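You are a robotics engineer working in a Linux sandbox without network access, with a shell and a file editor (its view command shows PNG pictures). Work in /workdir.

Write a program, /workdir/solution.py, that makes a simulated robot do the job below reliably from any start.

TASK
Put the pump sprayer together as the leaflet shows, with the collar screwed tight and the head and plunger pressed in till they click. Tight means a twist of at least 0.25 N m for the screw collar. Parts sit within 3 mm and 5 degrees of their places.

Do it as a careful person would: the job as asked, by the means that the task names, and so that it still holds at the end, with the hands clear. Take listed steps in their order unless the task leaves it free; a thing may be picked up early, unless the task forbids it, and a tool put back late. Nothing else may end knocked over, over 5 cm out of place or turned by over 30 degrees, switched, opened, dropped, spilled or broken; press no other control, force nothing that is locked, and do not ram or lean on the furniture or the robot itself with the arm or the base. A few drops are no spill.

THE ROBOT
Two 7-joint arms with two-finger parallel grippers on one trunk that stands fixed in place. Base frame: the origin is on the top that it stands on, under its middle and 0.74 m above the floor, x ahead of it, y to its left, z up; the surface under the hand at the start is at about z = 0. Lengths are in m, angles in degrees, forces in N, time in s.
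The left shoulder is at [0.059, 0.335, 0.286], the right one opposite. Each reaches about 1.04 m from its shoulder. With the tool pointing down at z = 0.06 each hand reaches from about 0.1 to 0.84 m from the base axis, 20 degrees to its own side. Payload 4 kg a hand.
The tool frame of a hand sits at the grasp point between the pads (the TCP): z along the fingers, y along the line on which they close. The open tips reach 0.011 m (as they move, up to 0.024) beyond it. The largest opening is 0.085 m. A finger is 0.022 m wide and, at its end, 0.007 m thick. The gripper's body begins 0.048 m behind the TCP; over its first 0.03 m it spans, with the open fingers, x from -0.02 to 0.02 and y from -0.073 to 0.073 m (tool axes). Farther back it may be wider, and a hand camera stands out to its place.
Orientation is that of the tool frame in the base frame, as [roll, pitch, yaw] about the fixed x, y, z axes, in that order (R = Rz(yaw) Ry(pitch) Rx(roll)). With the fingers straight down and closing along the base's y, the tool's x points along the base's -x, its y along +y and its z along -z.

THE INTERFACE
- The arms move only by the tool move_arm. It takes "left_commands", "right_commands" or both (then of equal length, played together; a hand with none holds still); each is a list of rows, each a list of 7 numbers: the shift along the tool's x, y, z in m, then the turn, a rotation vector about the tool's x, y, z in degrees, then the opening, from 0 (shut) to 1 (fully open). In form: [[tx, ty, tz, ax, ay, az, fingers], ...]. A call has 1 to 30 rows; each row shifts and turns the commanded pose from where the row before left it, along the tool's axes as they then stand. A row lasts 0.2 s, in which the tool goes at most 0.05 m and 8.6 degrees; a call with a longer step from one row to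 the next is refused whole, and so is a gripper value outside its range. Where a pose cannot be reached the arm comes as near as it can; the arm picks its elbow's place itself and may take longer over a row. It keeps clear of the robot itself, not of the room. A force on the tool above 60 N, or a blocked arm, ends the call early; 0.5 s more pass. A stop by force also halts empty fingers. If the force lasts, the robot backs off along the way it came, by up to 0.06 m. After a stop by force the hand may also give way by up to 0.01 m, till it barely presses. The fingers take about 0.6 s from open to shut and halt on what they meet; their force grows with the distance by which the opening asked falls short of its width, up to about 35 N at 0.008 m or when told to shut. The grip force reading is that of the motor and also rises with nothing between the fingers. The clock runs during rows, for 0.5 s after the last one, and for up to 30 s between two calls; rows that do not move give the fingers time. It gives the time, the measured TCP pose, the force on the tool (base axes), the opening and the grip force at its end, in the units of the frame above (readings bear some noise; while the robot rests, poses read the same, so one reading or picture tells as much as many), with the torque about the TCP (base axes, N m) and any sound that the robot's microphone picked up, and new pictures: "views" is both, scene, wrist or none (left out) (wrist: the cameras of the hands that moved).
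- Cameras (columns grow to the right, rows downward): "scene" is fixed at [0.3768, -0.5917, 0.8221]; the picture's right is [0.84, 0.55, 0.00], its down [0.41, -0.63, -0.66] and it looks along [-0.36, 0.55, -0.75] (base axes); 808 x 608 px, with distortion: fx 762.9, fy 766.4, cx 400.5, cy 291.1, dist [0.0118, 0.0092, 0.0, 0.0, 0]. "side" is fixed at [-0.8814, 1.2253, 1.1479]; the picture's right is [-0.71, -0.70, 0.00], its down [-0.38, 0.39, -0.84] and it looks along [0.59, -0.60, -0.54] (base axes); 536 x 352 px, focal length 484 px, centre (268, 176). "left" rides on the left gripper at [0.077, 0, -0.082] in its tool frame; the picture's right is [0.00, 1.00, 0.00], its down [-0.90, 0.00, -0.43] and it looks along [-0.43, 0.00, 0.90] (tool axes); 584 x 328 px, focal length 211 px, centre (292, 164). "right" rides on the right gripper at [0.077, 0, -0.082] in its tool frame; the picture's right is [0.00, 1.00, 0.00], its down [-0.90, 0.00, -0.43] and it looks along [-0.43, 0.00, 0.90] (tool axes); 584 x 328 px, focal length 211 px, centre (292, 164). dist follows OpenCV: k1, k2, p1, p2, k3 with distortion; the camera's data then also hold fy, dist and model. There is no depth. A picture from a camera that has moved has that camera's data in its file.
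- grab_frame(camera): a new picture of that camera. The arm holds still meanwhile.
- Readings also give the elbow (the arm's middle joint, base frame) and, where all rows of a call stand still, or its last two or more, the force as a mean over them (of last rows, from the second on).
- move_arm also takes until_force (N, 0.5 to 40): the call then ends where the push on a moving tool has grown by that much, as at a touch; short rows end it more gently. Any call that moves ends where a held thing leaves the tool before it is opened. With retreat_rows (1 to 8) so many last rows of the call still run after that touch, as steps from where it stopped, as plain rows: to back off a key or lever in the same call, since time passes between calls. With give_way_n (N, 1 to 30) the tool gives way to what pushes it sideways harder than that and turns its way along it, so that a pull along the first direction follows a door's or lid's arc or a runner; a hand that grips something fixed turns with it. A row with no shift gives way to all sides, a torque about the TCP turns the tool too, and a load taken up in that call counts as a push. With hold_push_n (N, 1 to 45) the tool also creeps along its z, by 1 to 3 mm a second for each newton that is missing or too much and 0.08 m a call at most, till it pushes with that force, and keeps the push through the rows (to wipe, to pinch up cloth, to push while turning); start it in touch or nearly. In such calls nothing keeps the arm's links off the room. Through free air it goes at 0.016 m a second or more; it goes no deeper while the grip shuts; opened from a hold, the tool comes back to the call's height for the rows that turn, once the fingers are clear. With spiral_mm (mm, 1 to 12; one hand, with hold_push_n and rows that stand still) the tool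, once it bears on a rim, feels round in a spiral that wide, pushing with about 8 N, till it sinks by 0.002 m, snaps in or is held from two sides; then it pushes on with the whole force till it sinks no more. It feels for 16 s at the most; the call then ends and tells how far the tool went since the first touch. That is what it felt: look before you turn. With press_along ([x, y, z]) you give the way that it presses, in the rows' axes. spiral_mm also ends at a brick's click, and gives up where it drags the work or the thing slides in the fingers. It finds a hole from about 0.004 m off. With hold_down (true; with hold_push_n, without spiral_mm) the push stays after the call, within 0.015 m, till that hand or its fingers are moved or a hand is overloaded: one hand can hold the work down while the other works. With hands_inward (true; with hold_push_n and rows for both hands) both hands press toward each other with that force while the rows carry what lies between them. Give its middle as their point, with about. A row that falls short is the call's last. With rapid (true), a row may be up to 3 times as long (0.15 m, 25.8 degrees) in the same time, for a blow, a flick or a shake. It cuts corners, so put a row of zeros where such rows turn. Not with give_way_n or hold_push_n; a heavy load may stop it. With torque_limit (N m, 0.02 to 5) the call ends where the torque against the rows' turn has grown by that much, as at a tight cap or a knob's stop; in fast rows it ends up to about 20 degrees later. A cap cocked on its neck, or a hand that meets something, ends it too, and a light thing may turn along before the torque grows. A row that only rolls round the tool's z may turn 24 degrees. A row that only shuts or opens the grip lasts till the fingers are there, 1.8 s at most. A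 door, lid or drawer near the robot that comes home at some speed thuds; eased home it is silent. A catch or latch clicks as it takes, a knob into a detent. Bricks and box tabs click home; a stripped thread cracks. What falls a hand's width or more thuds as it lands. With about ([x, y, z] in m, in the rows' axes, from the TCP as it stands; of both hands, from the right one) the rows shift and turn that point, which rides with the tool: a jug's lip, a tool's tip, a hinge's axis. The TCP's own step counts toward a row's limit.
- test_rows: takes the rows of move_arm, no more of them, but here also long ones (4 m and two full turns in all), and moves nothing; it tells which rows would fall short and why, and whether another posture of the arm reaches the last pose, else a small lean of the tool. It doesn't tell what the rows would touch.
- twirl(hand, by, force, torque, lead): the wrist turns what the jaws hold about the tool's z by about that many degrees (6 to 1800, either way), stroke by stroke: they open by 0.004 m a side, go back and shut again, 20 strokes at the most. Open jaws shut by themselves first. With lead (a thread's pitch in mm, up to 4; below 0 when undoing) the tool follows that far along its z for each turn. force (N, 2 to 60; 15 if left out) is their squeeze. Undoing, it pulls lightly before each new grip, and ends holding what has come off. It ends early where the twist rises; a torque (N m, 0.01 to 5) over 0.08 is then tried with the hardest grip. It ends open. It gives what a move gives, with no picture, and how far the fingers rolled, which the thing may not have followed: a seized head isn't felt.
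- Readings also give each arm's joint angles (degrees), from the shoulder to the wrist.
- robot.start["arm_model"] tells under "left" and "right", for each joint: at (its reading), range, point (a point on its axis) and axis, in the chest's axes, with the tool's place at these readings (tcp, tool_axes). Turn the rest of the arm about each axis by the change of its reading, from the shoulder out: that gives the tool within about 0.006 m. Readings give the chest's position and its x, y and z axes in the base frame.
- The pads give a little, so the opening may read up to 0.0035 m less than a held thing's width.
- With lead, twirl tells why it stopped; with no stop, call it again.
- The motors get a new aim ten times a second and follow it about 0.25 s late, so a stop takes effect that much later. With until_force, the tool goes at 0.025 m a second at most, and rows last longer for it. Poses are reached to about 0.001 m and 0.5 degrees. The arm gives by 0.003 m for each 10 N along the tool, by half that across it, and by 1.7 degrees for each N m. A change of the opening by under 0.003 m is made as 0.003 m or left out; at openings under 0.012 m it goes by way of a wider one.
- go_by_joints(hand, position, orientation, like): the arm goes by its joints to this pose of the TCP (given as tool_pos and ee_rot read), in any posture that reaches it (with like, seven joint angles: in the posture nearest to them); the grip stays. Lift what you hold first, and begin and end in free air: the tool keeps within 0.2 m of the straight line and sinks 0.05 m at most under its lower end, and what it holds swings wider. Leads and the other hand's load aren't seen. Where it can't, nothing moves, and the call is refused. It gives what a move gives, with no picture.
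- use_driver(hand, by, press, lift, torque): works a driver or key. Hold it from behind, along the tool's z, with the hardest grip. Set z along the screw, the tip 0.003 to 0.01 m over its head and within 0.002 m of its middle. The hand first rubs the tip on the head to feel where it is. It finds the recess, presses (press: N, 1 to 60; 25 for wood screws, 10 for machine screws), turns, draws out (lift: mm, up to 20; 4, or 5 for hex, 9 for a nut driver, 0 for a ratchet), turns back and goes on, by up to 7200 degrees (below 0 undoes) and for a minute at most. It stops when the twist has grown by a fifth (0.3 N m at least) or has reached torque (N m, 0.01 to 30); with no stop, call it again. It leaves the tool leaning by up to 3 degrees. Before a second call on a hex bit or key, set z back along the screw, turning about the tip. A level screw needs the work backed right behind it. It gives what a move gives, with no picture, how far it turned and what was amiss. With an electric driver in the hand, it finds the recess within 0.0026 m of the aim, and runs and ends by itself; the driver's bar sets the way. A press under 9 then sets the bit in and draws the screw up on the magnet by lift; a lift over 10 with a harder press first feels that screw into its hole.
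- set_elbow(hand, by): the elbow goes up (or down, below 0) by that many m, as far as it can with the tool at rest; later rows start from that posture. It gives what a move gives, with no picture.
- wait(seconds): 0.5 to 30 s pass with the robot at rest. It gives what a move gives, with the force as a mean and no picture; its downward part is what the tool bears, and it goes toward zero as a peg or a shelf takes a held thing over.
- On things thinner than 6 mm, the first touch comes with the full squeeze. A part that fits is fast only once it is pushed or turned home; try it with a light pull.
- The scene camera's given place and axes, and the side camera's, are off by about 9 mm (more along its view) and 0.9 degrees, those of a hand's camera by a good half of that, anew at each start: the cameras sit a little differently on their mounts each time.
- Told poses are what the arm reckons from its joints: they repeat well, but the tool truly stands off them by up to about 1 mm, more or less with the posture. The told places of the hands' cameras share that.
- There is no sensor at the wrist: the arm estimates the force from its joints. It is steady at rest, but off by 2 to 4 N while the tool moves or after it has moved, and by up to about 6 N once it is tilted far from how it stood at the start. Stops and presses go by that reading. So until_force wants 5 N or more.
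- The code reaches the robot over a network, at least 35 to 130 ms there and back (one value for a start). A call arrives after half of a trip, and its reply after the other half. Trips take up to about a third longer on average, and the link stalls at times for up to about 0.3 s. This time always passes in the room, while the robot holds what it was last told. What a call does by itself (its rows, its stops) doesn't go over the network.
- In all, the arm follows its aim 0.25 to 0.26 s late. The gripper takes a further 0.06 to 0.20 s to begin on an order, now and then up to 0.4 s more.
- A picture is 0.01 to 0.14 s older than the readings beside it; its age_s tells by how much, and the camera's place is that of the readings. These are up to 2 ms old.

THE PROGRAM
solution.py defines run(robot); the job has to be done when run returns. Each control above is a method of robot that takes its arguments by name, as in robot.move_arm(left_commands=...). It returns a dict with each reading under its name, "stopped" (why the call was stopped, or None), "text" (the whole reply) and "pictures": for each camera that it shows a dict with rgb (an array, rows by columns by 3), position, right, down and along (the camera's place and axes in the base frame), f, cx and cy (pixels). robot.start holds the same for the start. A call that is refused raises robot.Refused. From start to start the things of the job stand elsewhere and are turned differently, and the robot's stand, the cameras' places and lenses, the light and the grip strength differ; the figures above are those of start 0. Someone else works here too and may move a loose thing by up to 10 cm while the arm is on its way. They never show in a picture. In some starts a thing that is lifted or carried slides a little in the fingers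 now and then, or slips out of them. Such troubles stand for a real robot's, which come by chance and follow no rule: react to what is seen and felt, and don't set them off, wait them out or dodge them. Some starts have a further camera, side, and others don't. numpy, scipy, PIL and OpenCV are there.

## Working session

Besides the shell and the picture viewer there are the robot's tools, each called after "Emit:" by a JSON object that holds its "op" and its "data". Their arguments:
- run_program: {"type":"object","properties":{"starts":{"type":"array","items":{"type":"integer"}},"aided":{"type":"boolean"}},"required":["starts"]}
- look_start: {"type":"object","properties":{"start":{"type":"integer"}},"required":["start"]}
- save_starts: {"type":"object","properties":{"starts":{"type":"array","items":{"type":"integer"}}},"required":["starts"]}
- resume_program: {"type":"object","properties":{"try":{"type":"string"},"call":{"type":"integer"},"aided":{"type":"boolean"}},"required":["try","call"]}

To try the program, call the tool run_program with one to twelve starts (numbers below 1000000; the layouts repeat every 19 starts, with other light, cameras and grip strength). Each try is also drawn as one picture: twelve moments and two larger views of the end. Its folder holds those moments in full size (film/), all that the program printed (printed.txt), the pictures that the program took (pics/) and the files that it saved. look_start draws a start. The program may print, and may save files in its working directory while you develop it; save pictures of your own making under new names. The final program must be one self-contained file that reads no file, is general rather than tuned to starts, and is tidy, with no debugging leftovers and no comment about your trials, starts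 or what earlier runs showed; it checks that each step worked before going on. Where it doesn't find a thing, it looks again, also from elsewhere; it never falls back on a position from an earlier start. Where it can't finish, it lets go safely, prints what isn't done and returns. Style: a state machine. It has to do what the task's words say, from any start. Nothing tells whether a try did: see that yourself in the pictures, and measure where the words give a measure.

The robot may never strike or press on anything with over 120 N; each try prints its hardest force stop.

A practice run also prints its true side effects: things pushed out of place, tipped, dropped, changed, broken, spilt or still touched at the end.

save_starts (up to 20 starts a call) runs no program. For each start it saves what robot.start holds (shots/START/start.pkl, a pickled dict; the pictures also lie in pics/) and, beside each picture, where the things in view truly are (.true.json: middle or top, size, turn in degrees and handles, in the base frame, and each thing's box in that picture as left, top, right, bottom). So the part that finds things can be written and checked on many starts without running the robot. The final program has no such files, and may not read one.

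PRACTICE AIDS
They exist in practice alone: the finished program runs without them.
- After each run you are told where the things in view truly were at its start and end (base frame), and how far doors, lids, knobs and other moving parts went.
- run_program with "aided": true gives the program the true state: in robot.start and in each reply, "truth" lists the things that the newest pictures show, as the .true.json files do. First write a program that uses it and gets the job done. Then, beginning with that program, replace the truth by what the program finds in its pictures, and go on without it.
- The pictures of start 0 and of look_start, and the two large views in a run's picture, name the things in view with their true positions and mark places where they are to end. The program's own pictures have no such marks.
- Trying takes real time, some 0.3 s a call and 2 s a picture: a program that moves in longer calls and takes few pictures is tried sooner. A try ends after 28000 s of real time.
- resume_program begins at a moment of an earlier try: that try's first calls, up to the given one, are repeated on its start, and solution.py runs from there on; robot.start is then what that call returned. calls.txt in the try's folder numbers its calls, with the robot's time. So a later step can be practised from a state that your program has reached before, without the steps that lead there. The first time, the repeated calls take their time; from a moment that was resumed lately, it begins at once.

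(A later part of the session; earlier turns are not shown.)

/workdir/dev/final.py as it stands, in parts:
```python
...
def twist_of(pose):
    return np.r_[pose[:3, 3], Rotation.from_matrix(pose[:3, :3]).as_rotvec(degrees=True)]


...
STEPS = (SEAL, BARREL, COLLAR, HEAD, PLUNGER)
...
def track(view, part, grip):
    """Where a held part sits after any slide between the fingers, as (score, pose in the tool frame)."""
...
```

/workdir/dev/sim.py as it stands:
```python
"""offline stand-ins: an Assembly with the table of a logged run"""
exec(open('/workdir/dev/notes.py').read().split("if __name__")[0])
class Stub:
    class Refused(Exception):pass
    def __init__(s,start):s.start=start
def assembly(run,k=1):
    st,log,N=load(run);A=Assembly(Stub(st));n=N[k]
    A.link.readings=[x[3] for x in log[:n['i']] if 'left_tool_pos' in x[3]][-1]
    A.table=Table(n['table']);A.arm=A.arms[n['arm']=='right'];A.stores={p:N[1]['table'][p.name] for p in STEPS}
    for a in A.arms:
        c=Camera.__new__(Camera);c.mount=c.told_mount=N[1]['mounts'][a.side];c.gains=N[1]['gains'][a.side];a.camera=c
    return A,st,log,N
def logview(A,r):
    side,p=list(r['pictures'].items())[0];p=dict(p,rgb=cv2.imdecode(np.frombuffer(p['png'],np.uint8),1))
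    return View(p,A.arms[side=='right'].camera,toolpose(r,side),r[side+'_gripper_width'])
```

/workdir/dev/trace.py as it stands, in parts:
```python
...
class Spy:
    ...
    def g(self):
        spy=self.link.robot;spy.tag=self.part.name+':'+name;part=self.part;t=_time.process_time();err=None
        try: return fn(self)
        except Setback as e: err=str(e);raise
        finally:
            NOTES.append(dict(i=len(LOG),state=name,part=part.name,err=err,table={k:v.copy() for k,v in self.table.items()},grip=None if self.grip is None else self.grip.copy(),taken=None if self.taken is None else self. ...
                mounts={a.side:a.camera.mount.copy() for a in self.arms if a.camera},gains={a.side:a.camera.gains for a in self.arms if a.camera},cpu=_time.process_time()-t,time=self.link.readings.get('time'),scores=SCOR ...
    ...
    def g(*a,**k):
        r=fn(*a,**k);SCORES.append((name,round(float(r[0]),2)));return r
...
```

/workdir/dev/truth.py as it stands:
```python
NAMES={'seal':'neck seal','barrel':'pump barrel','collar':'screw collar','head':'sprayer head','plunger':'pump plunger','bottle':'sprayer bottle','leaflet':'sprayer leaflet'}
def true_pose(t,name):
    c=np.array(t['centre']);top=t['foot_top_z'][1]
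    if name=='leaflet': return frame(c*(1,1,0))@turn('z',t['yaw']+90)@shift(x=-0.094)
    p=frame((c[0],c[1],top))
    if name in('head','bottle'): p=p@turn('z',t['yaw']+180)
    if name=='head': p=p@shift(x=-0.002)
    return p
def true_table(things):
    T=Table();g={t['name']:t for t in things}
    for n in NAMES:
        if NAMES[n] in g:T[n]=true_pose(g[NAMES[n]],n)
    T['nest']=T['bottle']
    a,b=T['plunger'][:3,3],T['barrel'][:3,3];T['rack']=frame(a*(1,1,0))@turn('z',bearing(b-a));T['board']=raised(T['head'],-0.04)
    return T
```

```bash
cd /workdir; cat /tmp/survey.txt; python dev/notes.py 052_start521 140 | cut -c1-170; python dev/notes.py 052_start523 | cut -c1-170
```

```text
[('021_start142', 'no more pictures', [0.54, 0.72, 0.71, 1.0, 0.94, 0.71, 0.36, 0.35, 0.16])]
81 []
bottle [(0.48, '19.111'), (0.5, '20.128'), (0.51, '18.105'), (0.52, '19.113')] 0.67
leaflet [(0.48, '32.402'), (0.56, '30.306'), (0.57, '19.116'), (0.58, '32.407')] 0.68
nest [(0.84, '32.400'), (0.86, '19.111'), (0.88, '19.113'), (0.89, '19.26')] 0.95
seal [(0.93, '19.113'), (0.95, '30.309'), (0.96, '18.107'), (0.97, '19.111')] 1.0
collar [(0.82, '32.400'), (0.83, '32.410'), (0.85, '19.113'), (0.86, '20.128')] 0.93
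head [(0.67, '32.402'), (0.7, '30.307'), (0.71, '18.109'), (0.72, '31.200')] 0.76
plunger [(0.75, '20.124'), (0.75, '32.402'), (0.76, '20.121'), (0.77, '18.107')] 0.81
rack [(0.43, '32.408'), (0.64, '19.111'), (0.73, '18.102'), (0.74, '30.301')] 0.79
barrel [(0.36, '32.402'), (0.46, '25.209'), (0.47, '21.133'), (0.5, '30.301')] 0.57
[(108, '32.402', [1, 108, 0, 1, 1]), (7, '30.303', [6, 7, 4, 6, 5]), (5, '21.131', [3, 3, 3, 5, 3]), (5, '20.126', [3, 5, 3, 3, 3]), (5, '19.49', [3, 5, 3, 3, 5])]
[(3.2, '32.408'), (1.2, '30.303'), (0.9, '21.139'), (0.8, '18.105')]
[(1.1, '30.303'), (0.9, '32.410'), (0.8, '21.139'), (0.6, '30.310')]
[(29, '21.133'), (28, '30.306'), (27, '32.411'), (27, '32.405')]
142 486s cpu0 l head take est [ 0.25  -0.248  0.025] t0 
143 489s cpu0 l head lift est [ 0.25  -0.248  0.074] t0 
144 491s cpu0 l head carry est [ 0.246 -0.157  0.172] t1 a move was cut short: stopped (left hand): the held thing le
146 494s cpu0 l head recover est [ 0.25  -0.248  0.024] t0 
152 514s cpu8 l head search est [ 0.316 -0.072  0.019] t90 0.04 0.62 
159 542s cpu37 l head inspect est [ 0.319 -0.073  0.019] t90 0.56 
169 595s cpu2 l head approach est [ 0.319 -0.077  0.019] t90 0.91 
172 599s cpu0 l head take est [ 0.32  -0.071  0.019] t90 it has moved
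174 602s cpu0 l head recover est [ 0.32  -0.071  0.019] t90 
181 624s cpu7 l head search est [ 0.317 -0.072  0.019] t90 0.04 0.6 
188 650s cpu36 l head inspect est [ 0.319 -0.073  0.019] t90 0.6 
198 704s cpu2 l head approach est [ 0.319 -0.072  0.019] t90 0.9 
202 710s cpu0 l head take est [ 0.319 -0.074  0.019] t90 
203 713s cpu0 l head lift est [ 0.319 -0.073  0.069] t90 
211 732s cpu4 l head lay_down est [ 0.118 -0.183  0.034] t50 
221 758s cpu39 l head inspect est [ 0.121 -0.189  0.019] t90 0.63 
225 802s cpu2 l head approach est [ 0.121 -0.189  0.019] t90 0.9 
229 808s cpu0 l head take est [ 0.122 -0.189  0.019] t90 
230 811s cpu0 l head lift est [ 0.122 -0.189  0.068] t90 
236 830s cpu6 l head lay_down est [ 0.118 -0.182  0.043] t34 
246 855s cpu37 l head inspect est [ 0.125 -0.182  0.016] t0 0.79 
249 891s cpu1 l head approach est [ 0.125 -0.182  0.016] t0 0.9 
253 897s cpu0 l head take est [ 0.125 -0.182  0.016] t0 
254 900s cpu0 l head lift est [ 0.125 -0.182  0.065] t0 
257 913s cpu1 l head carry est [0.21  0.003 0.214] t0 0.77 
260 917s cpu1 l head aim est [0.21  0.002 0.192] t0 0.75 it has slid in the fingers
261 920s cpu0 l head recover est [0.209 0.002 0.214] t0 
265 924s cpu1 l head carry est [0.21  0.003 0.214] t0 0.79 
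268 928s cpu1 l head aim est [0.21  0.001 0.193] t0 0.75 it has slid in the fingers
269 930s cpu0 l head recover est [0.21  0.002 0.213] t0 
273 934s cpu1 l head carry est [0.21  0.002 0.214] t0 0.78 
275 938s cpu0 l head aim est [0.21  0.002 0.192] t0 
280 950s cpu0 l head fit est [ 0.21  -0.     0.154] t1 
285 967s cpu3 l head check est [0.21  0.001 0.168] t4 0.77 
299 991s cpu0 l head level est [0.21  0.001 0.168] t4 
304 1009s cpu3 l head check est [0.21  0.001 0.167] t4 0.73 
317 1035s cpu0 l head level est [0.21  0.001 0.167] t4 
322 1052s cpu4 l head check est [0.211 0.001 0.166] t5 0.79 
335 1078s cpu0 l head level est [0.211 0.001 0.166] t5 
340 1095s cpu3 l head check est [0.211 0.001 0.166] t1 0.76 
353 1120s cpu0 l head level est [0.211 0.001 0.166] t1 
358 1138s cpu3 l head check est [0.211 0.001 0.166] t4 0.82 
371 1163s cpu0 l head level est [0.211 0.001 0.166] t4 
376 1180s cpu3 l head check est [0.211 0.001 0.166] t4 0.8 
389 1206s cpu0 l head level est [0.211 0.001 0.166] t4 
394 1223s cpu3 l head check est [0.211 0.001 0.156] t2 0.83 
397 1235s cpu2 l plunger approach est [0.23  0.21  0.099] t0 0.79 
401 1240s cpu0 l plunger take est [0.23  0.21  0.099] t0 
402 1246s cpu0 l plunger lift est [0.23  0.21  0.209] t0 
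404 1249s cpu1 l plunger carry est [ 0.211 -0.001  0.257] t0 0.81 
407 1252s cpu1 l plunger aim est [ 0.211 -0.001  0.237] t0 0.83 
411 1263s cpu0 l plunger fit est [ 0.211 -0.001  0.142] t0 
416 1281s cpu1 l plunger check est [ 0.21  -0.001  0.143] t0 1.03 
419 1289s cpu0 l plunger finish est [ 0.21  -0.001  0.143] t0 
20 66s cpu27 l seal survey est [0.138 0.11  0.006] t0 0.59 0.72 0.94 1.0 0.97 0.76 0.84 0.83 0.63 
37 155s cpu7 r seal calibrate_other_hand est [0.138 0.11  0.006] t0 
40 172s cpu2 r seal approach est [0.14  0.111 0.006] t0 
44 178s cpu0 r seal take est [0.14  0.111 0.006] t0 
45 180s cpu0 r seal lift est [0.14  0.111 0.045] t0 
47 183s cpu0 r seal carry est [0.21  0.001 0.16 ] t0 
49 185s cpu0 r seal aim est [0.209 0.001 0.139] t0 
52 190s cpu0 r seal fit est [0.211 0.    0.132] t0 
57 209s cpu1 r seal check est [0.211 0.    0.126] t0 0.87 
61 220s cpu2 r barrel approach est [0.23  0.27  0.092] t0 
65 225s cpu0 r barrel take est [0.231 0.271 0.092] t0 
66 232s cpu0 r barrel lift est [0.231 0.271 0.226] t0 
71 240s cpu1 r barrel carry est [ 0.209 -0.003  0.233] t1 0.66 
73 242s cpu0 r barrel aim est [ 0.21  -0.001  0.215] t0 
78 271s cpu0 r barrel fit est [ 0.211 -0.001  0.092] t1 
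83 290s cpu1 r barrel check est [0.211 0.    0.094] t0 0.73 
94 324s cpu3 l collar approach est [ 0.11  -0.228  0.011] t0 0.81 
98 330s cpu0 l collar take est [ 0.11  -0.227  0.011] t0 
99 332s cpu0 l collar lift est [ 0.11  -0.228  0.051] t0 
103 338s cpu1 l collar carry est [ 0.21  -0.001  0.209] t0 0.83 
105 340s cpu0 l collar aim est [ 0.211 -0.     0.187] t0 
110 348s cpu0 l collar fit est [ 0.209 -0.     0.138] t0 
115 362s cpu1 l collar check est [ 0.209 -0.     0.138] t0 0.83 
123 467s cpu0 l collar tighten est [ 0.209 -0.     0.138] t0 
129 485s cpu1 l collar check est [ 0.209 -0.     0.129] t0 0.87 
132 494s cpu1 l head approach est [ 0.249 -0.249  0.025] t0 0.96 
136 500s cpu0 l head take est [ 0.249 -0.249  0.024] t0 
137 503s cpu0 l head lift est [ 0.249 -0.249  0.074] t0 
140 508s cpu1 l head carry est [0.211 0.002 0.212] t0 0.85 
143 512s cpu1 l head aim est [0.211 0.001 0.193] t0 0.87 
147 521s cpu0 l head fit est [ 0.211 -0.     0.158] t0 
152 538s cpu3 l head check est [0.211 0.001 0.163] t3 0.81 
159 556s cpu0 l head level est [0.211 0.001 0.163] t3 
164 574s cpu3 l head check est [0.21  0.001 0.161] t1 0.83 
169 592s cpu0 l head press est [0.21  0.001 0.161] t1 
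174 610s cpu3 l head check est [0.211 0.    0.155] t0 0.83 
177 622s cpu2 l plunger approach est [0.23  0.209 0.099] t0 0.79 
181 627s cpu0 l plunger take est [0.23  0.209 0.099] t0 
184 645s cpu0 l plunger lift est [0.231 0.212 0.209] t1 
186 648s cpu1 l plunger carry est [ 0.209 -0.001  0.256] t2 0.8 
189 652s cpu1 l plunger aim est [ 0.212 -0.002  0.237] t0 0.88 
193 662s cpu0 l plunger fit est [ 0.212 -0.002  0.141] t1 
198 681s cpu1 l plunger check est [ 0.211 -0.001  0.142] t0 1.04 
200 688s cpu0 l plunger finish est [ 0.211 -0.001  0.142] t0 
```

```bash
cd /workdir; python dev/notes.py 021_start142 0 60 | cut -c1-170; cat dev/pic.py; cat dev/calls.py; python dev/calls.py 052_start521 274 395 | cut -c1-200
```

```text
20 63s cpu27 l seal survey est [0.147 0.13  0.006] t0 err [1.5 0.3 0. ] t0 0.54 0.5 0.36 1.0 0.94 0.71 0.36 0.55 
35 149s cpu4 r seal calibrate_other_hand est [0.146 0.131 0.006] t0 err [1.3 1.3 0. ] t0 
39 161s cpu1 r seal approach est [0.145 0.131 0.006] t0 err [0.3 0.5 0. ] t0 
43 166s cpu0 r seal take est [0.145 0.131 0.006] t0 
44 168s cpu0 r seal lift est [0.145 0.13  0.045] t0 err [-1.6  0.5 -0.4] t1 
48 174s cpu0 r seal carry est [ 0.21 -0.1   0.16] t0 err [-0.6  1.2  0.2] t1 
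53 179s cpu0 r seal fit est [ 0.211 -0.099  0.133] t0 
58 200s cpu1 r seal check est [ 0.211 -0.101  0.126] t0 err [ 0.5  0.2 -0.7] t0 0.9 
"""pic.py RUN[,RUN] tags cols scale [x0 x1 y0 y1]"""
import pickle,sys,numpy as np,cv2
sys.path.insert(0,'/workdir/dev');from mont import mont
ims=[]
for run in sys.argv[1].split(','):
  st,log=pickle.load(open(f'/workdir/runs/{run}/log.pkl','rb'))
  for i,(t,n,kw,r) in enumerate(log):
    if any(p in t or p==str(i+1) for p in sys.argv[2].split(',')):
        for k,p in (r.get('pictures') or {}).items():
            im=cv2.imdecode(np.frombuffer(p['png'],np.uint8),1)[...,::-1]
            if len(sys.argv)>5:x0,x1,y0,y1=map(int,sys.argv[5:9]);im=im[y0:y1,x0:x1]
            k=float(sys.argv[4]);im=cv2.resize(im,None,fx=k,fy=k,interpolation=cv2.INTER_CUBIC if k>=1 else cv2.INTER_AREA)
            cv2.putText(im,f"s{run.split('start')[1]} {i+1} {t}",(3,13),0,0.45,(0,255,255),1,cv2.LINE_AA);ims.append(im)
mont(ims,'/workdir/v/a.png',int(sys.argv[3]))
exec(open('/workdir/dev/notes.py').read().split("if __name__")[0])
st,log,N=load(sys.argv[1]);a,b=int(sys.argv[2]),int(sys.argv[3])
for i in range(a,b):
    t,n,kw,r=log[i]
    side='left' if 'left_commands' in kw or kw.get('hand')=='left' else 'right'
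    if 'refused' in r: print(i+1,t,n,r);continue
    tr=[(x['name'][:8],x['centre'],x['tilt']) for x in r.get('truth') or [] if len(sys.argv)>4 and sys.argv[4] in x['name']]
    print(i+1,t,n,{k:v for k,v in kw.items() if 'comm' not in k and k not in('like','orientation','position','press_along')},r.get('time'),r.get(side+'_tool_pos'),r.get(side+'_force'),r.get(side+'_wrist_torque'),(r.get('stopped') or '')[:50],r.get('heard') or '',tr)
275 head:aim move_arm {'until_force': 7} 937.5 [0.2098, 0.0003, 0.2088] [0.1, 0.8, 0.0] [-0.11, -0.06, 0.33]   []
276 head:fit move_arm {'until_force': 7} 938.7 [0.2105, 0.0011, 0.2044] [0.0, 0.3, 1.2] [-0.11, 0.1, 0.2] stopped in row 3 (left hand): the force on the too  []
277 head:fit move_arm {'hold_push_n': 30.0, 'spiral_mm': 12} 944.2 [0.2096, -0.001, 0.1719] [-1.4, 1.6, 1.9] [-0.1, 0.11, 0.33] stopped in row 3 (left hand): it sank and bears ag  []
278 head:fit move_arm {'hold_push_n': 30.0} 946.4 [0.2101, -0.0019, 0.1702] [-4.7, 8.0, 29.2] [-0.24, -0.04, 0.34]   []
279 head:fit move_arm {} 948.6 [0.2099, -0.0018, 0.1705] [-1.0, 1.9, 1.2] [-0.27, -0.17, 0.22]   []
280 head:fit move_arm {} 949.9 [0.209, -0.0016, 0.2186] [0.1, 1.8, -0.2] [-0.22, -0.03, 0.1]   []
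281 head:check move_arm {} 951.2 [0.209, -0.0017, 0.2183] [0.2, 1.8, -0.1] [-0.21, 0.02, 0.19]   []
282 head:check go_by_joints {'hand': 'left'} 955.5 [0.2097, -0.0005, 0.2176] [-0.6, 0.4, -0.3] [-0.02, 0.04, 0.19]   []
283 head:check move_arm {'views': 'wrist'} 956.3 [0.2096, -0.0005, 0.2176] [-0.9, 0.1, 0.0] [0.05, 0.0, 0.2]   []
284 head:check go_by_joints {'hand': 'left'} 966.3 [0.2095, -0.0003, 0.2174] [-0.6, -0.1, 0.8] [0.0, -0.17, 0.32]   []
285 head:check move_arm {'views': 'wrist'} 967.1 [0.2095, -0.0003, 0.2174] [-0.5, 0.0, 1.0] [-0.04, -0.16, 0.31]   []
286 head:level move_arm {} 971.7 [0.2095, -0.0003, 0.2173] [-0.3, 0.1, 0.9] [-0.03, -0.12, 0.33]   []
287 head:level move_arm {} 972.7 [0.2098, 0.0004, 0.2583] [-0.9, 0.9, -0.7] [-0.1, -0.09, 0.22]   []
288 head:level go_by_joints {'hand': 'left'} 976.8 [0.21, 0.034, 0.2353] [0.7, 0.4, 1.4] [-0.04, 0.11, 0.25]   []
289 head:level move_arm {'until_force': 6} 979.2 [0.2102, 0.0338, 0.2024] [-0.7, 1.1, 3.4] [-0.08, 0.04, 0.3] stopped in row 8 (left hand): the force on the too  []
290 head:level move_arm {'hold_push_n': 10} 980.4 [0.2103, 0.0338, 0.2022] [-1.2, 2.7, 9.3] [-0.07, 0.06, 0.27]   []
291 head:level move_arm {'hold_push_n': 14} 981.6 [0.2104, 0.0337, 0.202] [-1.7, 3.7, 14.2] [-0.05, 0.05, 0.27]   []
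292 head:level move_arm {'hold_push_n': 18} 982.8 [0.2105, 0.0337, 0.2019] [-2.3, 5.1, 19.0] [-0.04, 0.07, 0.24]   []
293 head:level move_arm {'hold_push_n': 22} 984.0 [0.2105, 0.0335, 0.2019] [-1.2, 5.8, 23.1] [-0.1, 0.02, 0.3]   []
294 head:level move_arm {'hold_push_n': 26} 985.3 [0.2107, 0.0336, 0.202] [-2.0, 5.4, 26.9] [-0.08, 0.02, 0.29]   []
295 head:level move_arm {'hold_push_n': 30} 986.5 [0.2108, 0.0335, 0.2019] [-2.4, 6.3, 31.5] [-0.05, 0.05, 0.24]   []
296 head:level move_arm {'hold_push_n': 34} 987.6 [0.2109, 0.0335, 0.2017] [-2.5, 6.9, 33.6] [-0.04, 0.06, 0.23]   []
297 head:level move_arm {'hold_push_n': 38} 988.8 [0.2111, 0.0335, 0.2016] [-3.2, 8.0, 38.2] [0.0, 0.05, 0.21]   []
298 head:level move_arm {'hold_push_n': 42} 990.0 [0.2112, 0.0334, 0.2014] [-3.5, 9.2, 43.0] [0.03, 0.09, 0.2]   []
299 head:level move_arm {} 991.2 [0.2097, 0.0343, 0.2237] [-0.6, 0.8, 0.8] [-0.21, -0.04, 0.3]   []
300 head:check move_arm {} 993.0 [0.2096, 0.0344, 0.2235] [-0.4, 0.4, 0.9] [-0.15, -0.03, 0.31]   []
301 head:check go_by_joints {'hand': 'left'} 997.1 [0.2097, -0.0001, 0.2284] [-1.2, 0.8, -0.1] [-0.22, -0.05, 0.23]   []
302 head:check move_arm {'views': 'wrist'} 997.9 [0.2096, -0.0, 0.2284] [-1.0, 0.8, 0.0] [-0.23, 0.0, 0.22]   []
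303 head:check go_by_joints {'hand': 'left'} 1007.9 [0.2102, 0.0002, 0.228] [-0.7, 0.9, 0.9] [-0.17, -0.12, 0.21]   []
304 head:check move_arm {'views': 'wrist'} 1008.9 [0.2102, 0.0001, 0.2277] [-0.6, 0.8, 1.0] [-0.24, -0.09, 0.26]   []
305 head:level move_arm {} 1013.7 [0.2103, 0.0001, 0.2289] [-0.5, 0.4, 1.0] [-0.13, -0.08, 0.27]   []
306 head:level go_by_joints {'hand': 'left'} 1020.3 [0.2097, 0.0338, 0.234] [-0.3, 1.8, 1.1] [-0.41, -0.02, 0.14]   []
307 head:level move_arm {'until_force': 6} 1022.8 [0.2096, 0.0352, 0.2021] [-0.7, 1.7, 3.1] [-0.29, -0.04, 0.13] stopped in row 8 (left hand): the force on the too  []
308 head:level move_arm {'hold_push_n': 10} 1023.9 [0.2097, 0.0351, 0.202] [-1.9, 3.3, 11.2] [-0.2, -0.08, 0.16]   []
309 head:level move_arm {'hold_push_n': 14} 1025.3 [0.2098, 0.035, 0.202] [-2.1, 3.8, 13.7] [-0.15, -0.06, 0.13]   []
310 head:level move_arm {'hold_push_n': 18} 1026.5 [0.2099, 0.035, 0.2019] [-3.0, 4.6, 18.2] [-0.1, -0.05, 0.16]   []
311 head:level move_arm {'hold_push_n': 22} 1027.7 [0.2099, 0.0349, 0.2018] [-3.6, 5.8, 23.2] [-0.05, -0.05, 0.16]   []
312 head:level move_arm {'hold_push_n': 26} 1028.8 [0.2098, 0.0349, 0.2017] [-2.3, 6.0, 25.1] [-0.04, -0.07, 0.15]   []
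313 head:level move_arm {'hold_push_n': 30} 1030.0 [0.2099, 0.0349, 0.2016] [-2.6, 7.0, 29.8] [-0.01, -0.06, 0.12]   []
314 head:level move_arm {'hold_push_n': 34} 1031.2 [0.2101, 0.0349, 0.2015] [-3.0, 8.2, 33.9] [0.0, -0.06, 0.13]   []
315 head:level move_arm {'hold_push_n': 38} 1032.4 [0.2102, 0.035, 0.2011] [-3.4, 8.6, 36.5] [-0.02, -0.05, 0.11]   []
316 head:level move_arm {'hold_push_n': 42} 1033.6 [0.2103, 0.0349, 0.2008] [-3.8, 9.9, 41.0] [0.01, -0.07, 0.09]   []
317 head:level move_arm {} 1034.8 [0.2096, 0.0352, 0.223] [0.6, 1.4, 0.1] [-0.18, 0.18, 0.23]   []
318 head:check move_arm {} 1036.4 [0.2095, 0.035, 0.2232] [0.4, 1.0, 0.1] [-0.18, 0.12, 0.24]   []
319 head:check go_by_joints {'hand': 'left'} 1040.5 [0.2099, 0.0004, 0.2273] [0.0, 1.5, 0.0] [-0.22, 0.13, 0.21]   []
320 head:check move_arm {'views': 'wrist'} 1041.3 [0.2098, 0.0004, 0.2274] [0.0, 1.3, -0.1] [-0.2, 0.14, 0.21]   []
321 head:check go_by_joints {'hand': 'left'} 1051.3 [0.21, -0.0001, 0.227] [0.8, 0.9, 0.0] [-0.19, -0.05, 0.23]   []
322 head:check move_arm {'views': 'wrist'} 1052.1 [0.21, -0.0001, 0.227] [0.9, 0.8, -0.1] [-0.17, -0.02, 0.25]   []
323 head:level move_arm {} 1056.9 [0.21, -0.0002, 0.2269] [1.1, 0.8, 0.1] [-0.15, 0.02, 0.28]   []
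324 head:level go_by_joints {'hand': 'left'} 1063.6 [0.2109, 0.0341, 0.2334] [-0.4, -0.3, 0.7] [0.01, -0.02, 0.33]   []
325 head:level move_arm {'until_force': 6} 1065.9 [0.2107, 0.0343, 0.2013] [-0.3, 1.2, 1.5] [-0.29, -0.07, 0.4] stopped in row 7 (left hand): the force on the too  []
326 head:level move_arm {'hold_push_n': 10} 1067.1 [0.2108, 0.0342, 0.201] [-0.9, 2.9, 9.4] [-0.25, -0.04, 0.38]   []
327 head:level move_arm {'hold_push_n': 14} 1068.2 [0.2108, 0.034, 0.2009] [-1.8, 4.0, 14.5] [-0.29, 0.02, 0.28]   []
328 head:level move_arm {'hold_push_n': 18} 1069.4 [0.2109, 0.0341, 0.2008] [-2.6, 3.6, 18.5] [-0.28, -0.01, 0.26]   []
329 head:level move_arm {'hold_push_n': 22} 1070.6 [0.2111, 0.0339, 0.2006] [-3.1, 4.8, 23.3] [-0.29, 0.02, 0.24]   []
330 head:level move_arm {'hold_push_n': 26} 1071.8 [0.2112, 0.0339, 0.2006] [-3.4, 5.5, 25.7] [-0.31, 0.02, 0.22]   []
331 head:level move_arm {'hold_push_n': 30} 1073.0 [0.2112, 0.0339, 0.2005] [-3.9, 6.6, 30.0] [-0.25, 0.04, 0.22]   []
332 head:level move_arm {'hold_push_n': 34} 1074.2 [0.2113, 0.0339, 0.2004] [-4.3, 8.0, 34.6] [-0.24, 0.05, 0.19]   []
333 head:level move_arm {'hold_push_n': 38} 1075.4 [0.2114, 0.034, 0.2003] [-4.5, 8.3, 37.1] [-0.21, 0.06, 0.18]   []
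334 head:level move_arm {'hold_push_n': 42} 1076.6 [0.2114, 0.034, 0.2001] [-3.3, 9.2, 41.4] [-0.17, 0.05, 0.18]   []
335 head:level move_arm {} 1077.8 [0.2108, 0.0344, 0.2218] [-0.8, 1.9, -0.4] [-0.24, -0.23, 0.21]   []
336 head:check move_arm {} 1079.3 [0.2109, 0.0341, 0.2218] [-0.8, 1.5, -0.6] [-0.11, -0.19, 0.26]   []
337 head:check go_by_joints {'hand': 'left'} 1083.5 [0.2097, 0.0003, 0.2262] [-0.6, 1.1, 0.4] [-0.29, -0.03, 0.21]   []
338 head:check move_arm {'views': 'wrist'} 1084.2 [0.2097, 0.0003, 0.2264] [-0.6, 1.0, 0.2] [-0.28, -0.04, 0.19]   []
339 head:check go_by_joints {'hand': 'left'} 1094.3 [0.2097, 0.0, 0.2266] [-1.2, 1.9, -0.9] [-0.36, -0.19, 0.19]   []
340 head:check move_arm {'views': 'wrist'} 1095.1 [0.2098, 0.0, 0.2266] [-1.1, 1.8, -0.7] [-0.33, -0.17, 0.19]   []
341 head:level move_arm {} 1099.7 [0.2098, 0.0, 0.2265] [-0.9, 1.6, -0.9] [-0.31, -0.15, 0.17]   []
342 head:level go_by_joints {'hand': 'left'} 1106.3 [0.211, 0.0345, 0.2317] [0.4, 0.6, 0.8] [-0.11, 0.01, 0.24]   []
343 head:level move_arm {'until_force': 6} 1108.5 [0.2103, 0.0345, 0.2013] [-0.8, -0.2, 1.3] [-0.09, -0.12, 0.23] stopped in row 7 (left hand): the force on the too  []
344 head:level move_arm {'hold_push_n': 10} 1109.7 [0.2105, 0.0343, 0.2009] [-2.1, 2.3, 11.7] [-0.05, -0.09, 0.23]   []
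345 head:level move_arm {'hold_push_n': 14} 1110.9 [0.2105, 0.0341, 0.2009] [-2.2, 2.8, 14.0] [0.01, -0.07, 0.24]   []
346 head:level move_arm {'hold_push_n': 18} 1112.1 [0.2105, 0.034, 0.2008] [-3.0, 3.9, 19.0] [0.03, -0.1, 0.23]   []
347 head:level move_arm {'hold_push_n': 22} 1113.3 [0.2106, 0.034, 0.2008] [-3.5, 5.2, 23.7] [0.08, -0.03, 0.23]   []
348 head:level move_arm {'hold_push_n': 26} 1114.5 [0.2107, 0.0341, 0.2007] [-3.6, 5.8, 25.8] [0.1, -0.04, 0.2]   []
349 head:level move_arm {'hold_push_n': 30} 1115.7 [0.2107, 0.0341, 0.2006] [-2.6, 6.7, 30.1] [0.11, -0.09, 0.22]   []
350 head:level move_arm {'hold_push_n': 34} 1116.8 [0.2107, 0.0341, 0.2004] [-3.1, 8.0, 35.0] [0.12, -0.12, 0.2]   []
351 head:level move_arm {'hold_push_n': 38} 1118.0 [0.211, 0.0341, 0.2001] [-3.3, 8.6, 37.0] [0.11, -0.08, 0.19]   []
352 head:level move_arm {'hold_push_n': 42} 1119.2 [0.2112, 0.0342, 0.1997] [-3.6, 9.9, 41.6] [0.07, -0.04, 0.18]   []
353 head:level move_arm {} 1120.4 [0.2111, 0.0341, 0.2216] [-0.5, 1.3, 0.5] [-0.35, 0.04, 0.1]   []
354 head:check move_arm {} 1122.0 [0.2112, 0.034, 0.2215] [-0.9, 1.2, 0.7] [-0.35, -0.02, 0.09]   []
355 head:check go_by_joints {'hand': 'left'} 1126.1 [0.21, 0.0004, 0.2264] [-0.2, 1.5, 0.6] [-0.25, 0.03, 0.32]   []
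356 head:check move_arm {'views': 'wrist'} 1126.9 [0.21, 0.0003, 0.2265] [-0.2, 1.3, 0.5] [-0.21, 0.02, 0.3]   []
357 head:check go_by_joints {'hand': 'left'} 1136.9 [0.2095, 0.0001, 0.2264] [-0.3, 1.5, 1.2] [-0.24, -0.09, 0.27]   []
358 head:check move_arm {'views': 'wrist'} 1137.7 [0.2096, 0.0001, 0.2264] [-0.2, 1.2, 1.0] [-0.21, -0.08, 0.28]   []
359 head:level move_arm {} 1142.1 [0.2096, 0.0001, 0.2263] [-0.3, 1.4, 1.0] [-0.23, -0.07, 0.3]   []
360 head:level go_by_joints {'hand': 'left'} 1148.8 [0.212, 0.0339, 0.2327] [-0.6, 1.7, 0.4] [-0.22, -0.13, 0.36]   []
361 head:level move_arm {'until_force': 6} 1151.1 [0.2124, 0.0353, 0.2005] [-0.2, 0.9, 2.3] [-0.08, 0.04, 0.36] stopped in row 7 (left hand): the force on the too  []
362 head:level move_arm {'hold_push_n': 10} 1152.3 [0.2125, 0.0352, 0.2002] [-1.0, 3.1, 11.0] [-0.08, 0.1, 0.35]   []
363 head:level move_arm {'hold_push_n': 14} 1153.5 [0.2125, 0.0352, 0.2002] [-1.4, 3.8, 13.3] [-0.11, 0.08, 0.36]   []
364 head:level move_arm {'hold_push_n': 18} 1154.6 [0.2125, 0.0352, 0.2001] [-2.0, 5.1, 17.8] [-0.12, 0.09, 0.35]   []
365 head:level move_arm {'hold_push_n': 22} 1155.8 [0.2126, 0.0352, 0.2001] [-2.5, 6.1, 22.8] [-0.09, 0.12, 0.34]   []
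366 head:level move_arm {'hold_push_n': 26} 1157.0 [0.2125, 0.0352, 0.2] [-3.0, 7.5, 27.4] [-0.02, 0.15, 0.36]   []
367 head:level move_arm {'hold_push_n': 30} 1158.2 [0.2123, 0.035, 0.1998] [-1.5, 8.0, 29.3] [-0.02, 0.13, 0.34]   []
368 head:level move_arm {'hold_push_n': 34} 1159.4 [0.2125, 0.035, 0.1998] [-3.5, 9.0, 33.8] [0.08, 0.21, 0.3]   []
369 head:level move_arm {'hold_push_n': 38} 1160.6 [0.2124, 0.035, 0.1996] [-2.1, 9.6, 36.5] [0.04, 0.2, 0.3]   []
370 head:level move_arm {'hold_push_n': 42} 1161.8 [0.2125, 0.035, 0.1994] [-2.6, 10.8, 41.4] [0.06, 0.22, 0.31]   []
371 head:level move_arm {} 1162.9 [0.2126, 0.0348, 0.2219] [-0.4, -0.2, 1.4] [0.02, -0.09, 0.25]   []
372 head:check move_arm {} 1164.7 [0.2127, 0.0346, 0.222] [-0.4, -0.4, 1.5] [0.05, -0.09, 0.28]   []
373 head:check go_by_joints {'hand': 'left'} 1168.8 [0.2098, 0.0002, 0.2263] [0.3, 2.4, 0.8] [-0.33, 0.06, 0.22]   []
374 head:check move_arm {'views': 'wrist'} 1169.6 [0.2098, 0.0002, 0.2263] [0.3, 2.1, 0.8] [-0.28, 0.05, 0.2]   []
375 head:check go_by_joints {'hand': 'left'} 1179.6 [0.21, -0.0001, 0.2263] [-0.1, 0.9, 0.8] [-0.26, -0.03, 0.24]   []
376 head:check move_arm {'views': 'wrist'} 1180.3 [0.21, -0.0001, 0.2262] [0.0, 0.7, 0.8] [-0.24, -0.02, 0.24]   []
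377 head:level move_arm {} 1184.8 [0.2101, -0.0001, 0.2262] [-0.3, 0.7, 1.0] [-0.2, -0.09, 0.2]   []
378 head:level go_by_joints {'hand': 'left'} 1191.5 [0.2115, 0.0341, 0.2323] [-0.1, 2.5, 1.8] [-0.48, -0.02, 0.19]   []
379 head:level move_arm {'until_force': 6} 1193.8 [0.2127, 0.0341, 0.2004] [-0.2, 1.8, 1.9] [-0.23, 0.13, 0.22] stopped in row 7 (left hand): the force on the too  []
380 head:level move_arm {'hold_push_n': 10} 1195.0 [0.2128, 0.034, 0.2002] [-0.9, 4.1, 10.5] [-0.26, 0.18, 0.19]   []
381 head:level move_arm {'hold_push_n': 14} 1196.2 [0.2129, 0.034, 0.2001] [-1.5, 5.4, 15.4] [-0.31, 0.22, 0.18]   []
382 head:level move_arm {'hold_push_n': 18} 1197.4 [0.2129, 0.034, 0.2001] [-1.8, 5.9, 17.6] [-0.28, 0.23, 0.15]   []
383 head:level move_arm {'hold_push_n': 22} 1198.6 [0.2129, 0.034, 0.2] [-2.3, 7.2, 22.3] [-0.3, 0.24, 0.16]   []
384 head:level move_arm {'hold_push_n': 26} 1199.7 [0.2129, 0.034, 0.2] [-2.5, 7.8, 24.6] [-0.27, 0.27, 0.17]   []
385 head:level move_arm {'hold_push_n': 30} 1200.9 [0.2129, 0.034, 0.1999] [-2.9, 9.3, 29.5] [-0.29, 0.31, 0.15]   []
386 head:level move_arm {'hold_push_n': 34} 1202.1 [0.2129, 0.034, 0.1997] [-3.6, 10.5, 33.2] [-0.31, 0.29, 0.13]   []
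387 head:level move_arm {'hold_push_n': 38} 1203.3 [0.2129, 0.034, 0.1995] [-3.9, 11.8, 38.7] [-0.28, 0.32, 0.12]   []
388 head:level move_arm {'hold_push_n': 42} 1204.5 [0.2119, 0.0351, 0.1878] [-3.8, 9.2, 26.9] [-0.19, 0.14, 0.21]  snap []
389 head:level move_arm {} 1205.7 [0.2125, 0.034, 0.2178] [-1.1, 1.2, 0.3] [0.03, -0.16, 0.2]   []
390 head:check move_arm {} 1207.3 [0.2125, 0.034, 0.2176] [-1.2, 1.3, 0.6] [0.04, -0.19, 0.22]   []
391 head:check go_by_joints {'hand': 'left'} 1211.4 [0.2097, 0.0001, 0.2263] [-1.6, 1.4, 1.6] [-0.15, -0.17, 0.27]   []
392 head:check move_arm {'views': 'wrist'} 1212.1 [0.2097, 0.0002, 0.2262] [-1.7, 1.1, 1.7] [-0.13, -0.19, 0.27]   []
393 head:check go_by_joints {'hand': 'left'} 1222.1 [0.2096, 0.0003, 0.226] [0.0, 1.5, 2.0] [-0.12, 0.0, 0.16]   []
394 head:check move_arm {'views': 'wrist'} 1222.9 [0.2096, 0.0003, 0.226] [-0.2, 1.5, 2.2] [-0.13, -0.02, 0.17]   []
395 plunger:approach move_arm {} 1229.0 [0.2097, 0.0003, 0.226] [0.2, 1.3, 1.9] [-0.21, 0.06, 0.11]   []
```

```bash
cd /workdir; cat > dev/t_grip.py <<'E'
exec(open('/workdir/dev/sim.py').read())
for run in sys.argv[1].split(','):
    A,st,log,N=assembly(run);print(run)
    name=sys.argv[2];part=[p for p in STEPS if p.name==name][0]
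    for k,n in enumerate(N):
        if n['part']==name and n['state'] in('carry','aim') and n['taken'] is not None:
            for i in range(N[k-1]['i'],n['i']):
                r=log[i][3]
                if r.get('pictures'):
                    v=logview(A,r);taken=n['taken'];f,g=track(v,part,taken)
                    print(' ',i+1,n['state'],'%.2f'%f,(twist_of(g@np.linalg.inv(taken))*[1e3,1e3,1e3,1,1,1]).round(1),'used',(twist_of(n['grip']@np.linalg.inv(taken))*[1e3,1e3,1e3,1,1,1]).round(1),'w',r[n['arm']+'_gripper_width'],r[n['arm']+'_grip_force'],n['err'] or '')
E
export OMP_NUM_THREADS=1; python dev/t_grip.py 051_start502,052_start521,052_start523,051_start500,051_start508 head; python dev/pic.py 051_start502 head:carry,head:aim,head:take 3 1
```

```text
051_start502
  157 carry 0.84 [ 0.5 -0.1  0.9 -0.2 -2.1  0.1] used [ 0.5 -0.1  0.9 -0.2 -2.1  0.1] w 0.038 32.7 
  160 aim 0.66 [-0.1 -0.1  4.4 -0.1 -1.8  2.6] used [ 0.5 -0.1  0.9 -0.2 -2.1  0.1] w 0.038 33.1 it has slid in the fingers
  165 carry 0.67 [-0.4  0.   5.4 -0.3 -0.8  2.3] used [-0.4  0.   5.4 -0.3 -0.8  2.3] w 0.038 32.8 
  168 aim 0.66 [-0.4 -0.2  5.3  0.2 -0.8  2.7] used [-0.4  0.   5.4 -0.3 -0.8  2.3] w 0.038 33.0 it has slid in the fingers
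  172 carry 0.68 [-0.4 -0.1  5.4 -0.1 -0.7  2.6] used [-0.4 -0.1  5.4 -0.1 -0.7  2.6] w 0.038 32.5 
052_start521
  257 carry 0.77 [ 0. -0. -0. -0.  0.  0.] used [ 0. -0. -0. -0.  0.  0.] w 0.038 38.5 
  260 aim 0.75 [ 0.2 -0.2 -1.1 -0.6  2.6 -0.2] used [ 0. -0. -0. -0.  0.  0.] w 0.038 38.7 it has slid in the fingers
  265 carry 0.79 [ 0. -0. -0.  0.  0.  0.] used [ 0. -0. -0.  0.  0.  0.] w 0.038 38.6 
  268 aim 0.75 [ 0.3 -0.2 -1.2 -0.6  2.7 -0.2] used [ 0. -0. -0.  0.  0.  0.] w 0.038 39.0 it has slid in the fingers
  273 carry 0.78 [ 0.  0. -0.  0.  0. -0.] used [ 0.  0. -0.  0.  0. -0.] w 0.038 39.3 
052_start523
  140 carry 0.85 [-0.9 -0.1  1.2 -0.3 -0.1 -0. ] used [-0.9 -0.1  1.2 -0.3 -0.1 -0. ] w 0.038 35.1 
  143 aim 0.83 [ 0.  0. -0.  0.  0.  0.] used [-0.9 -0.1  1.2 -0.3 -0.1 -0. ] w 0.038 35.0 
051_start500
  143 carry 0.80 [-0.6  0.2  0.8  0.4  0.3  0.2] used [-0.6  0.2  0.8  0.4  0.3  0.2] w 0.0381 37.9 
  146 aim 0.79 [-0.  0.  0.  0.  0.  0.] used [-0.6  0.2  0.8  0.4  0.3  0.2] w 0.0381 37.7 
051_start508
  206 carry 0.84 [ 0.6 -0.   0.4  0.  -2.6  2.8] used [ 0.6 -0.   0.4  0.  -2.6  2.8] w 0.0381 40.1 
  209 aim 0.82 [ 0.6 -0.   0.4  0.2 -2.5  2.8] used [ 0.6 -0.   0.4  0.  -2.6  2.8] w 0.0381 39.6 
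```

View /workdir/v/a.png

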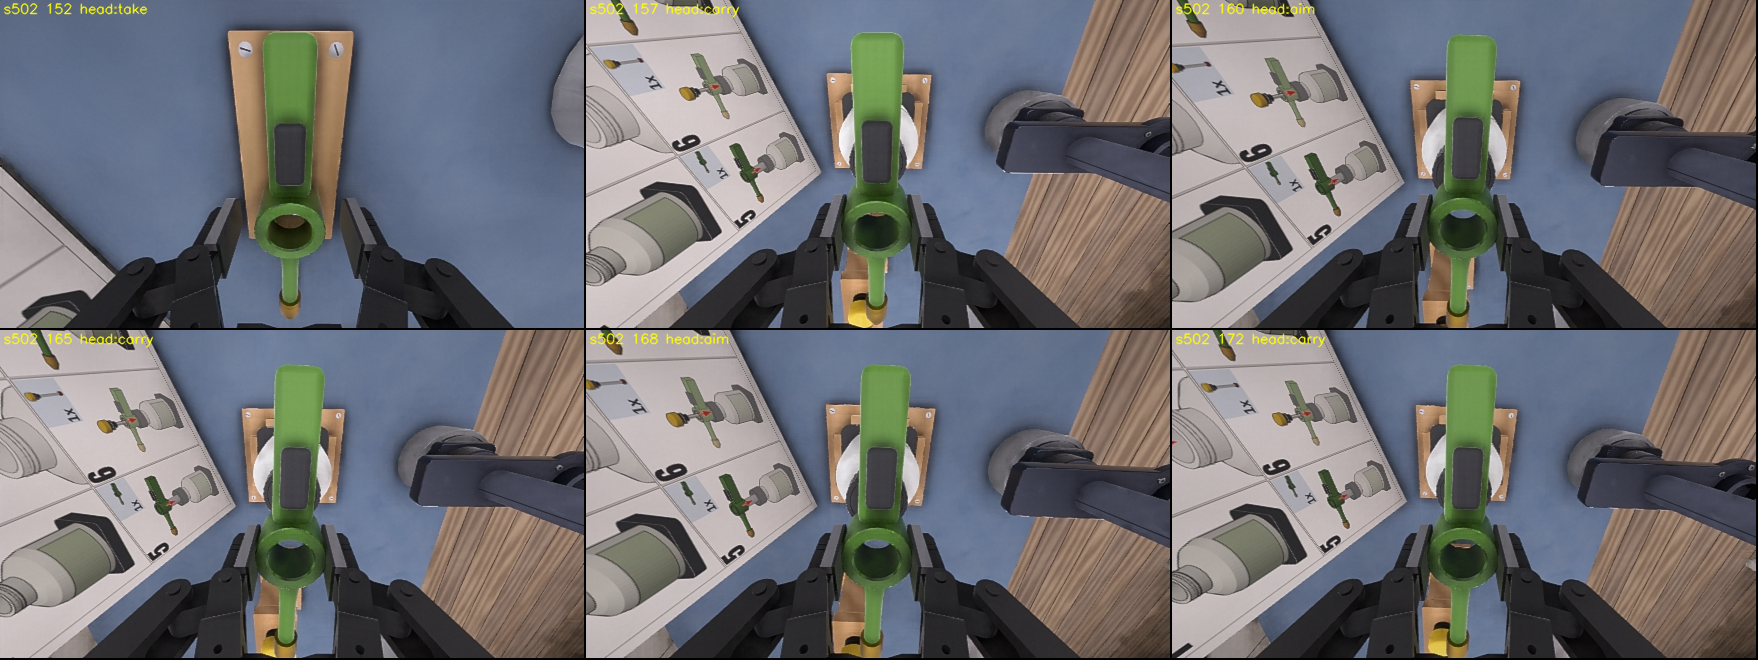

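```bash
cd /workdir; ls dev dev/*.py | head -100; cat dev/data.py; cat dev/t_track.py 2>/dev/null
```

```text
dev/autofit.py
dev/base.py
dev/cal1.py
dev/calls.py
dev/cases.py
dev/data.py
dev/dims.py
dev/e1.py
dev/e10.py
dev/e2.py
dev/e3.py
dev/e4.py
dev/e5.py
dev/e6.py
dev/e7.py
dev/e8.py
dev/e9.py
dev/e_drop.py
dev/final.py
dev/geo1.py
dev/held.py
dev/kin.py
dev/logger.py
dev/mont.py
dev/notes.py
dev/offline.py
dev/pic.py
dev/refcal.py
dev/resume.py
dev/show.py
dev/sim.py
dev/t1.py
dev/t_cal.py
dev/t_cal2.py
dev/t_fallen.py
dev/t_grip.py
dev/t_lean.py
dev/t_loose.py
dev/t_plan.py
dev/t_plans.py
dev/t_route.py
dev/t_search.py
dev/t_sight.py
dev/t_survey.py
dev/t_tight.py
dev/t_track.py
dev/trace.py
dev/truth.py
dev/x_drop.py
dev/x_drop2.py

dev:
autofit.py
base.py
build.sh
cal1.py
calls.py
cases.py
data.py
dims.py
e1.py
e10.py
e2.py
e3.py
e4.py
e5.py
e6.py
e7.py
e8.py
e9.py
e_drop.py
final.py
geo1.py
held.py
kin.py
logger.py
mont.py
notes.py
offline.py
p
p_old
p_v2
p_v3
p_v4
pic.py
refcal.py
refmounts.pkl
resume.py
selfmounts.pkl
show.py
sim.py
t1.py
t_cal.py
t_cal2.py
t_fallen.py
t_grip.py
t_lean.py
t_loose.py
t_plan.py
t_plans.py
import glob,pickle,sys,time,os
os.environ['OMP_NUM_THREADS']='1'
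for f in sorted(glob.glob('/workdir/dev/p/[1-6]*.py'))+['/workdir/dev/truth.py']:exec(open(f).read())
sys.path.insert(0,'/workdir/dev');from mont import mont
from multiprocessing import Pool
np.set_printoptions(precision=4,suppress=True,linewidth=220)
RUNS=sorted(os.path.basename(os.path.dirname(f)) for f in glob.glob('/workdir/runs/01[26]_*/log.pkl'))
def toolpose(r,h): return frame(r[h+'_tool_pos'],Rotation.from_euler('xyz',r[h+'_ee_rot'],degrees=True).as_matrix())
def dec(p): return {**p,'rgb':cv2.imdecode(np.frombuffer(p['png'],np.uint8),1)}
class Shot: pass
def shots(run,tags=('',),hand=None):
    st,log=pickle.load(open(f'/workdir/runs/{run}/log.pkl','rb'));out=[];truth={t['name']:t for t in st.get('truth') or []};cams={}
    for i,(t,n,kw,r) in enumerate(log):
        if n!='test_rows':truth={**truth,**{x['name']:x for x in r.get('truth') or []}}
        for h,p in (r.get('pictures') or {}).items():
            if h in('left','right') and h not in cams:
                cams[h]=Camera(dec(p),toolpose(r,h))
            if h in('left','right') and any(x in t for x in tags) and hand in(None,h):
                s=Shot();s.run=run;s.i=i+1;s.tag=t;s.hand=h;s.pic=dec(p);s.tool=toolpose(r,h);s.width=r[h+'_gripper_width'];s.truth=truth;s.r=r;s.start=st;s.cam=cams[h];out.append(s)
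    return out
def view(s,mount=None):
    if mount is not None:s.cam.mount=mount
    v=View(s.pic,s.cam,s.tool,s.width);v.s=s;return v
def tp(s,name): return true_pose(s.truth[NAMES[name]],name)
def draw(v,items,k=3,crop=None,label=''):
    im=cv2.resize(v.s.pic['rgb'][...,::-1],None,fx=k,fy=k,interpolation=cv2.INTER_CUBIC);allp=[]
    for o in items:
        px=v.project(moved(o.pose,o.points));allp.append(px)
        for p in px:cv2.circle(im,tuple(np.rint(((p+0.5)*k-0.5)*16).astype(int)),10 if k>2 else 6,(255,255,0),-1,cv2.LINE_AA,4)
    if crop:
        a=np.vstack(allp) if len(np.vstack(allp)) else np.array([[292,164.]]);c=(a.min(0)+a.max(0))/2;w,h=crop if isinstance(crop,tuple) else (crop,crop)
        x0=int(np.clip(c[0]-w/2,0,584-w));y0=int(np.clip(c[1]-h/2,0,328-h));im=im[int(y0*k):int((y0+h)*k),int(x0*k):int((x0+w)*k)].copy()
    cv2.putText(im,f"s{v.s.run.split('start')[1]} {v.s.i} {label}",(3,13),0,0.45,(0,255,255),1,cv2.LINE_AA);return im
REF=pickle.load(open('/workdir/dev/refmounts.pkl','rb')) if os.path.exists('/workdir/dev/refmounts.pkl') else {}
def rview(s): return view(s,REF[s.run,s.hand])
def shelf(z): return [(Block('wood',(-1,-1,-0.05),(1,1,z)),frame())]
exec(open('/workdir/dev/held.py').read().split("if __name__=='__main__':\n    ims")[0])
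EDGE_SPACING=0.002
from multiprocessing import Pool
def one(a):
    name,run=a;part={p.name:p for p in STEPS}[name];out=[]
    for v,p,d,tl in held(name,[run]):
        grip=np.linalg.inv(v.tool)@p;t=time.time();sc,g=track(v,part,grip)
        T=v.s.truth[NAMES[name]];c=(0.002*(name=='head'),0,-T['size'][2]/2)
        e=v.tool[:3,:3].T@(moved(v.tool@g,c)-T['centre'])*1e3
        rv=np.degrees(cv2.Rodrigues((g@np.linalg.inv(grip))[:3,:3])[0].ravel())
        out.append((name,run,v.s.tag,sc,d,tl,e,tilt(v.tool@g),rv,time.time()-t,(moved(g,c)-moved(grip,c))*1e3))
    return out
if __name__=='__main__':
    for name in sys.argv[1:]:
        R=[x for r in Pool(2).map(one,[(name,r) for r in RUNS],1) for x in r]
        calm=[x for x in R if np.linalg.norm(x[4])<2.2 and x[5]==0]
        for tag in('lifted','above'):
            c=[x for x in calm if tag in x[2]]
            print(name,tag,len(c),'score min %.2f med %.2f'%(min(x[3] for x in c),np.median([x[3] for x in c])),'shift',np.mean([x[10] for x in c],0).round(2),np.std([x[10] for x in c],0).round(2),'rot',np.mean([x[8] for x in c],0).round(2),np.std([x[8] for x in c],0).round(2),'t %.1f'%c[0][9])
        for x in R:
            if (not any(x is y for y in calm) or np.linalg.norm(x[6])>2.5 or abs(x[7]-x[5])>1.5) and 'above' in x[2]:print('  ',x[1][4:],'%.2f'%x[3],'true d',x[4].round(1),x[5],'err',x[6].round(1),'tilt %.1f'%x[7],x[8].round(1))
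```

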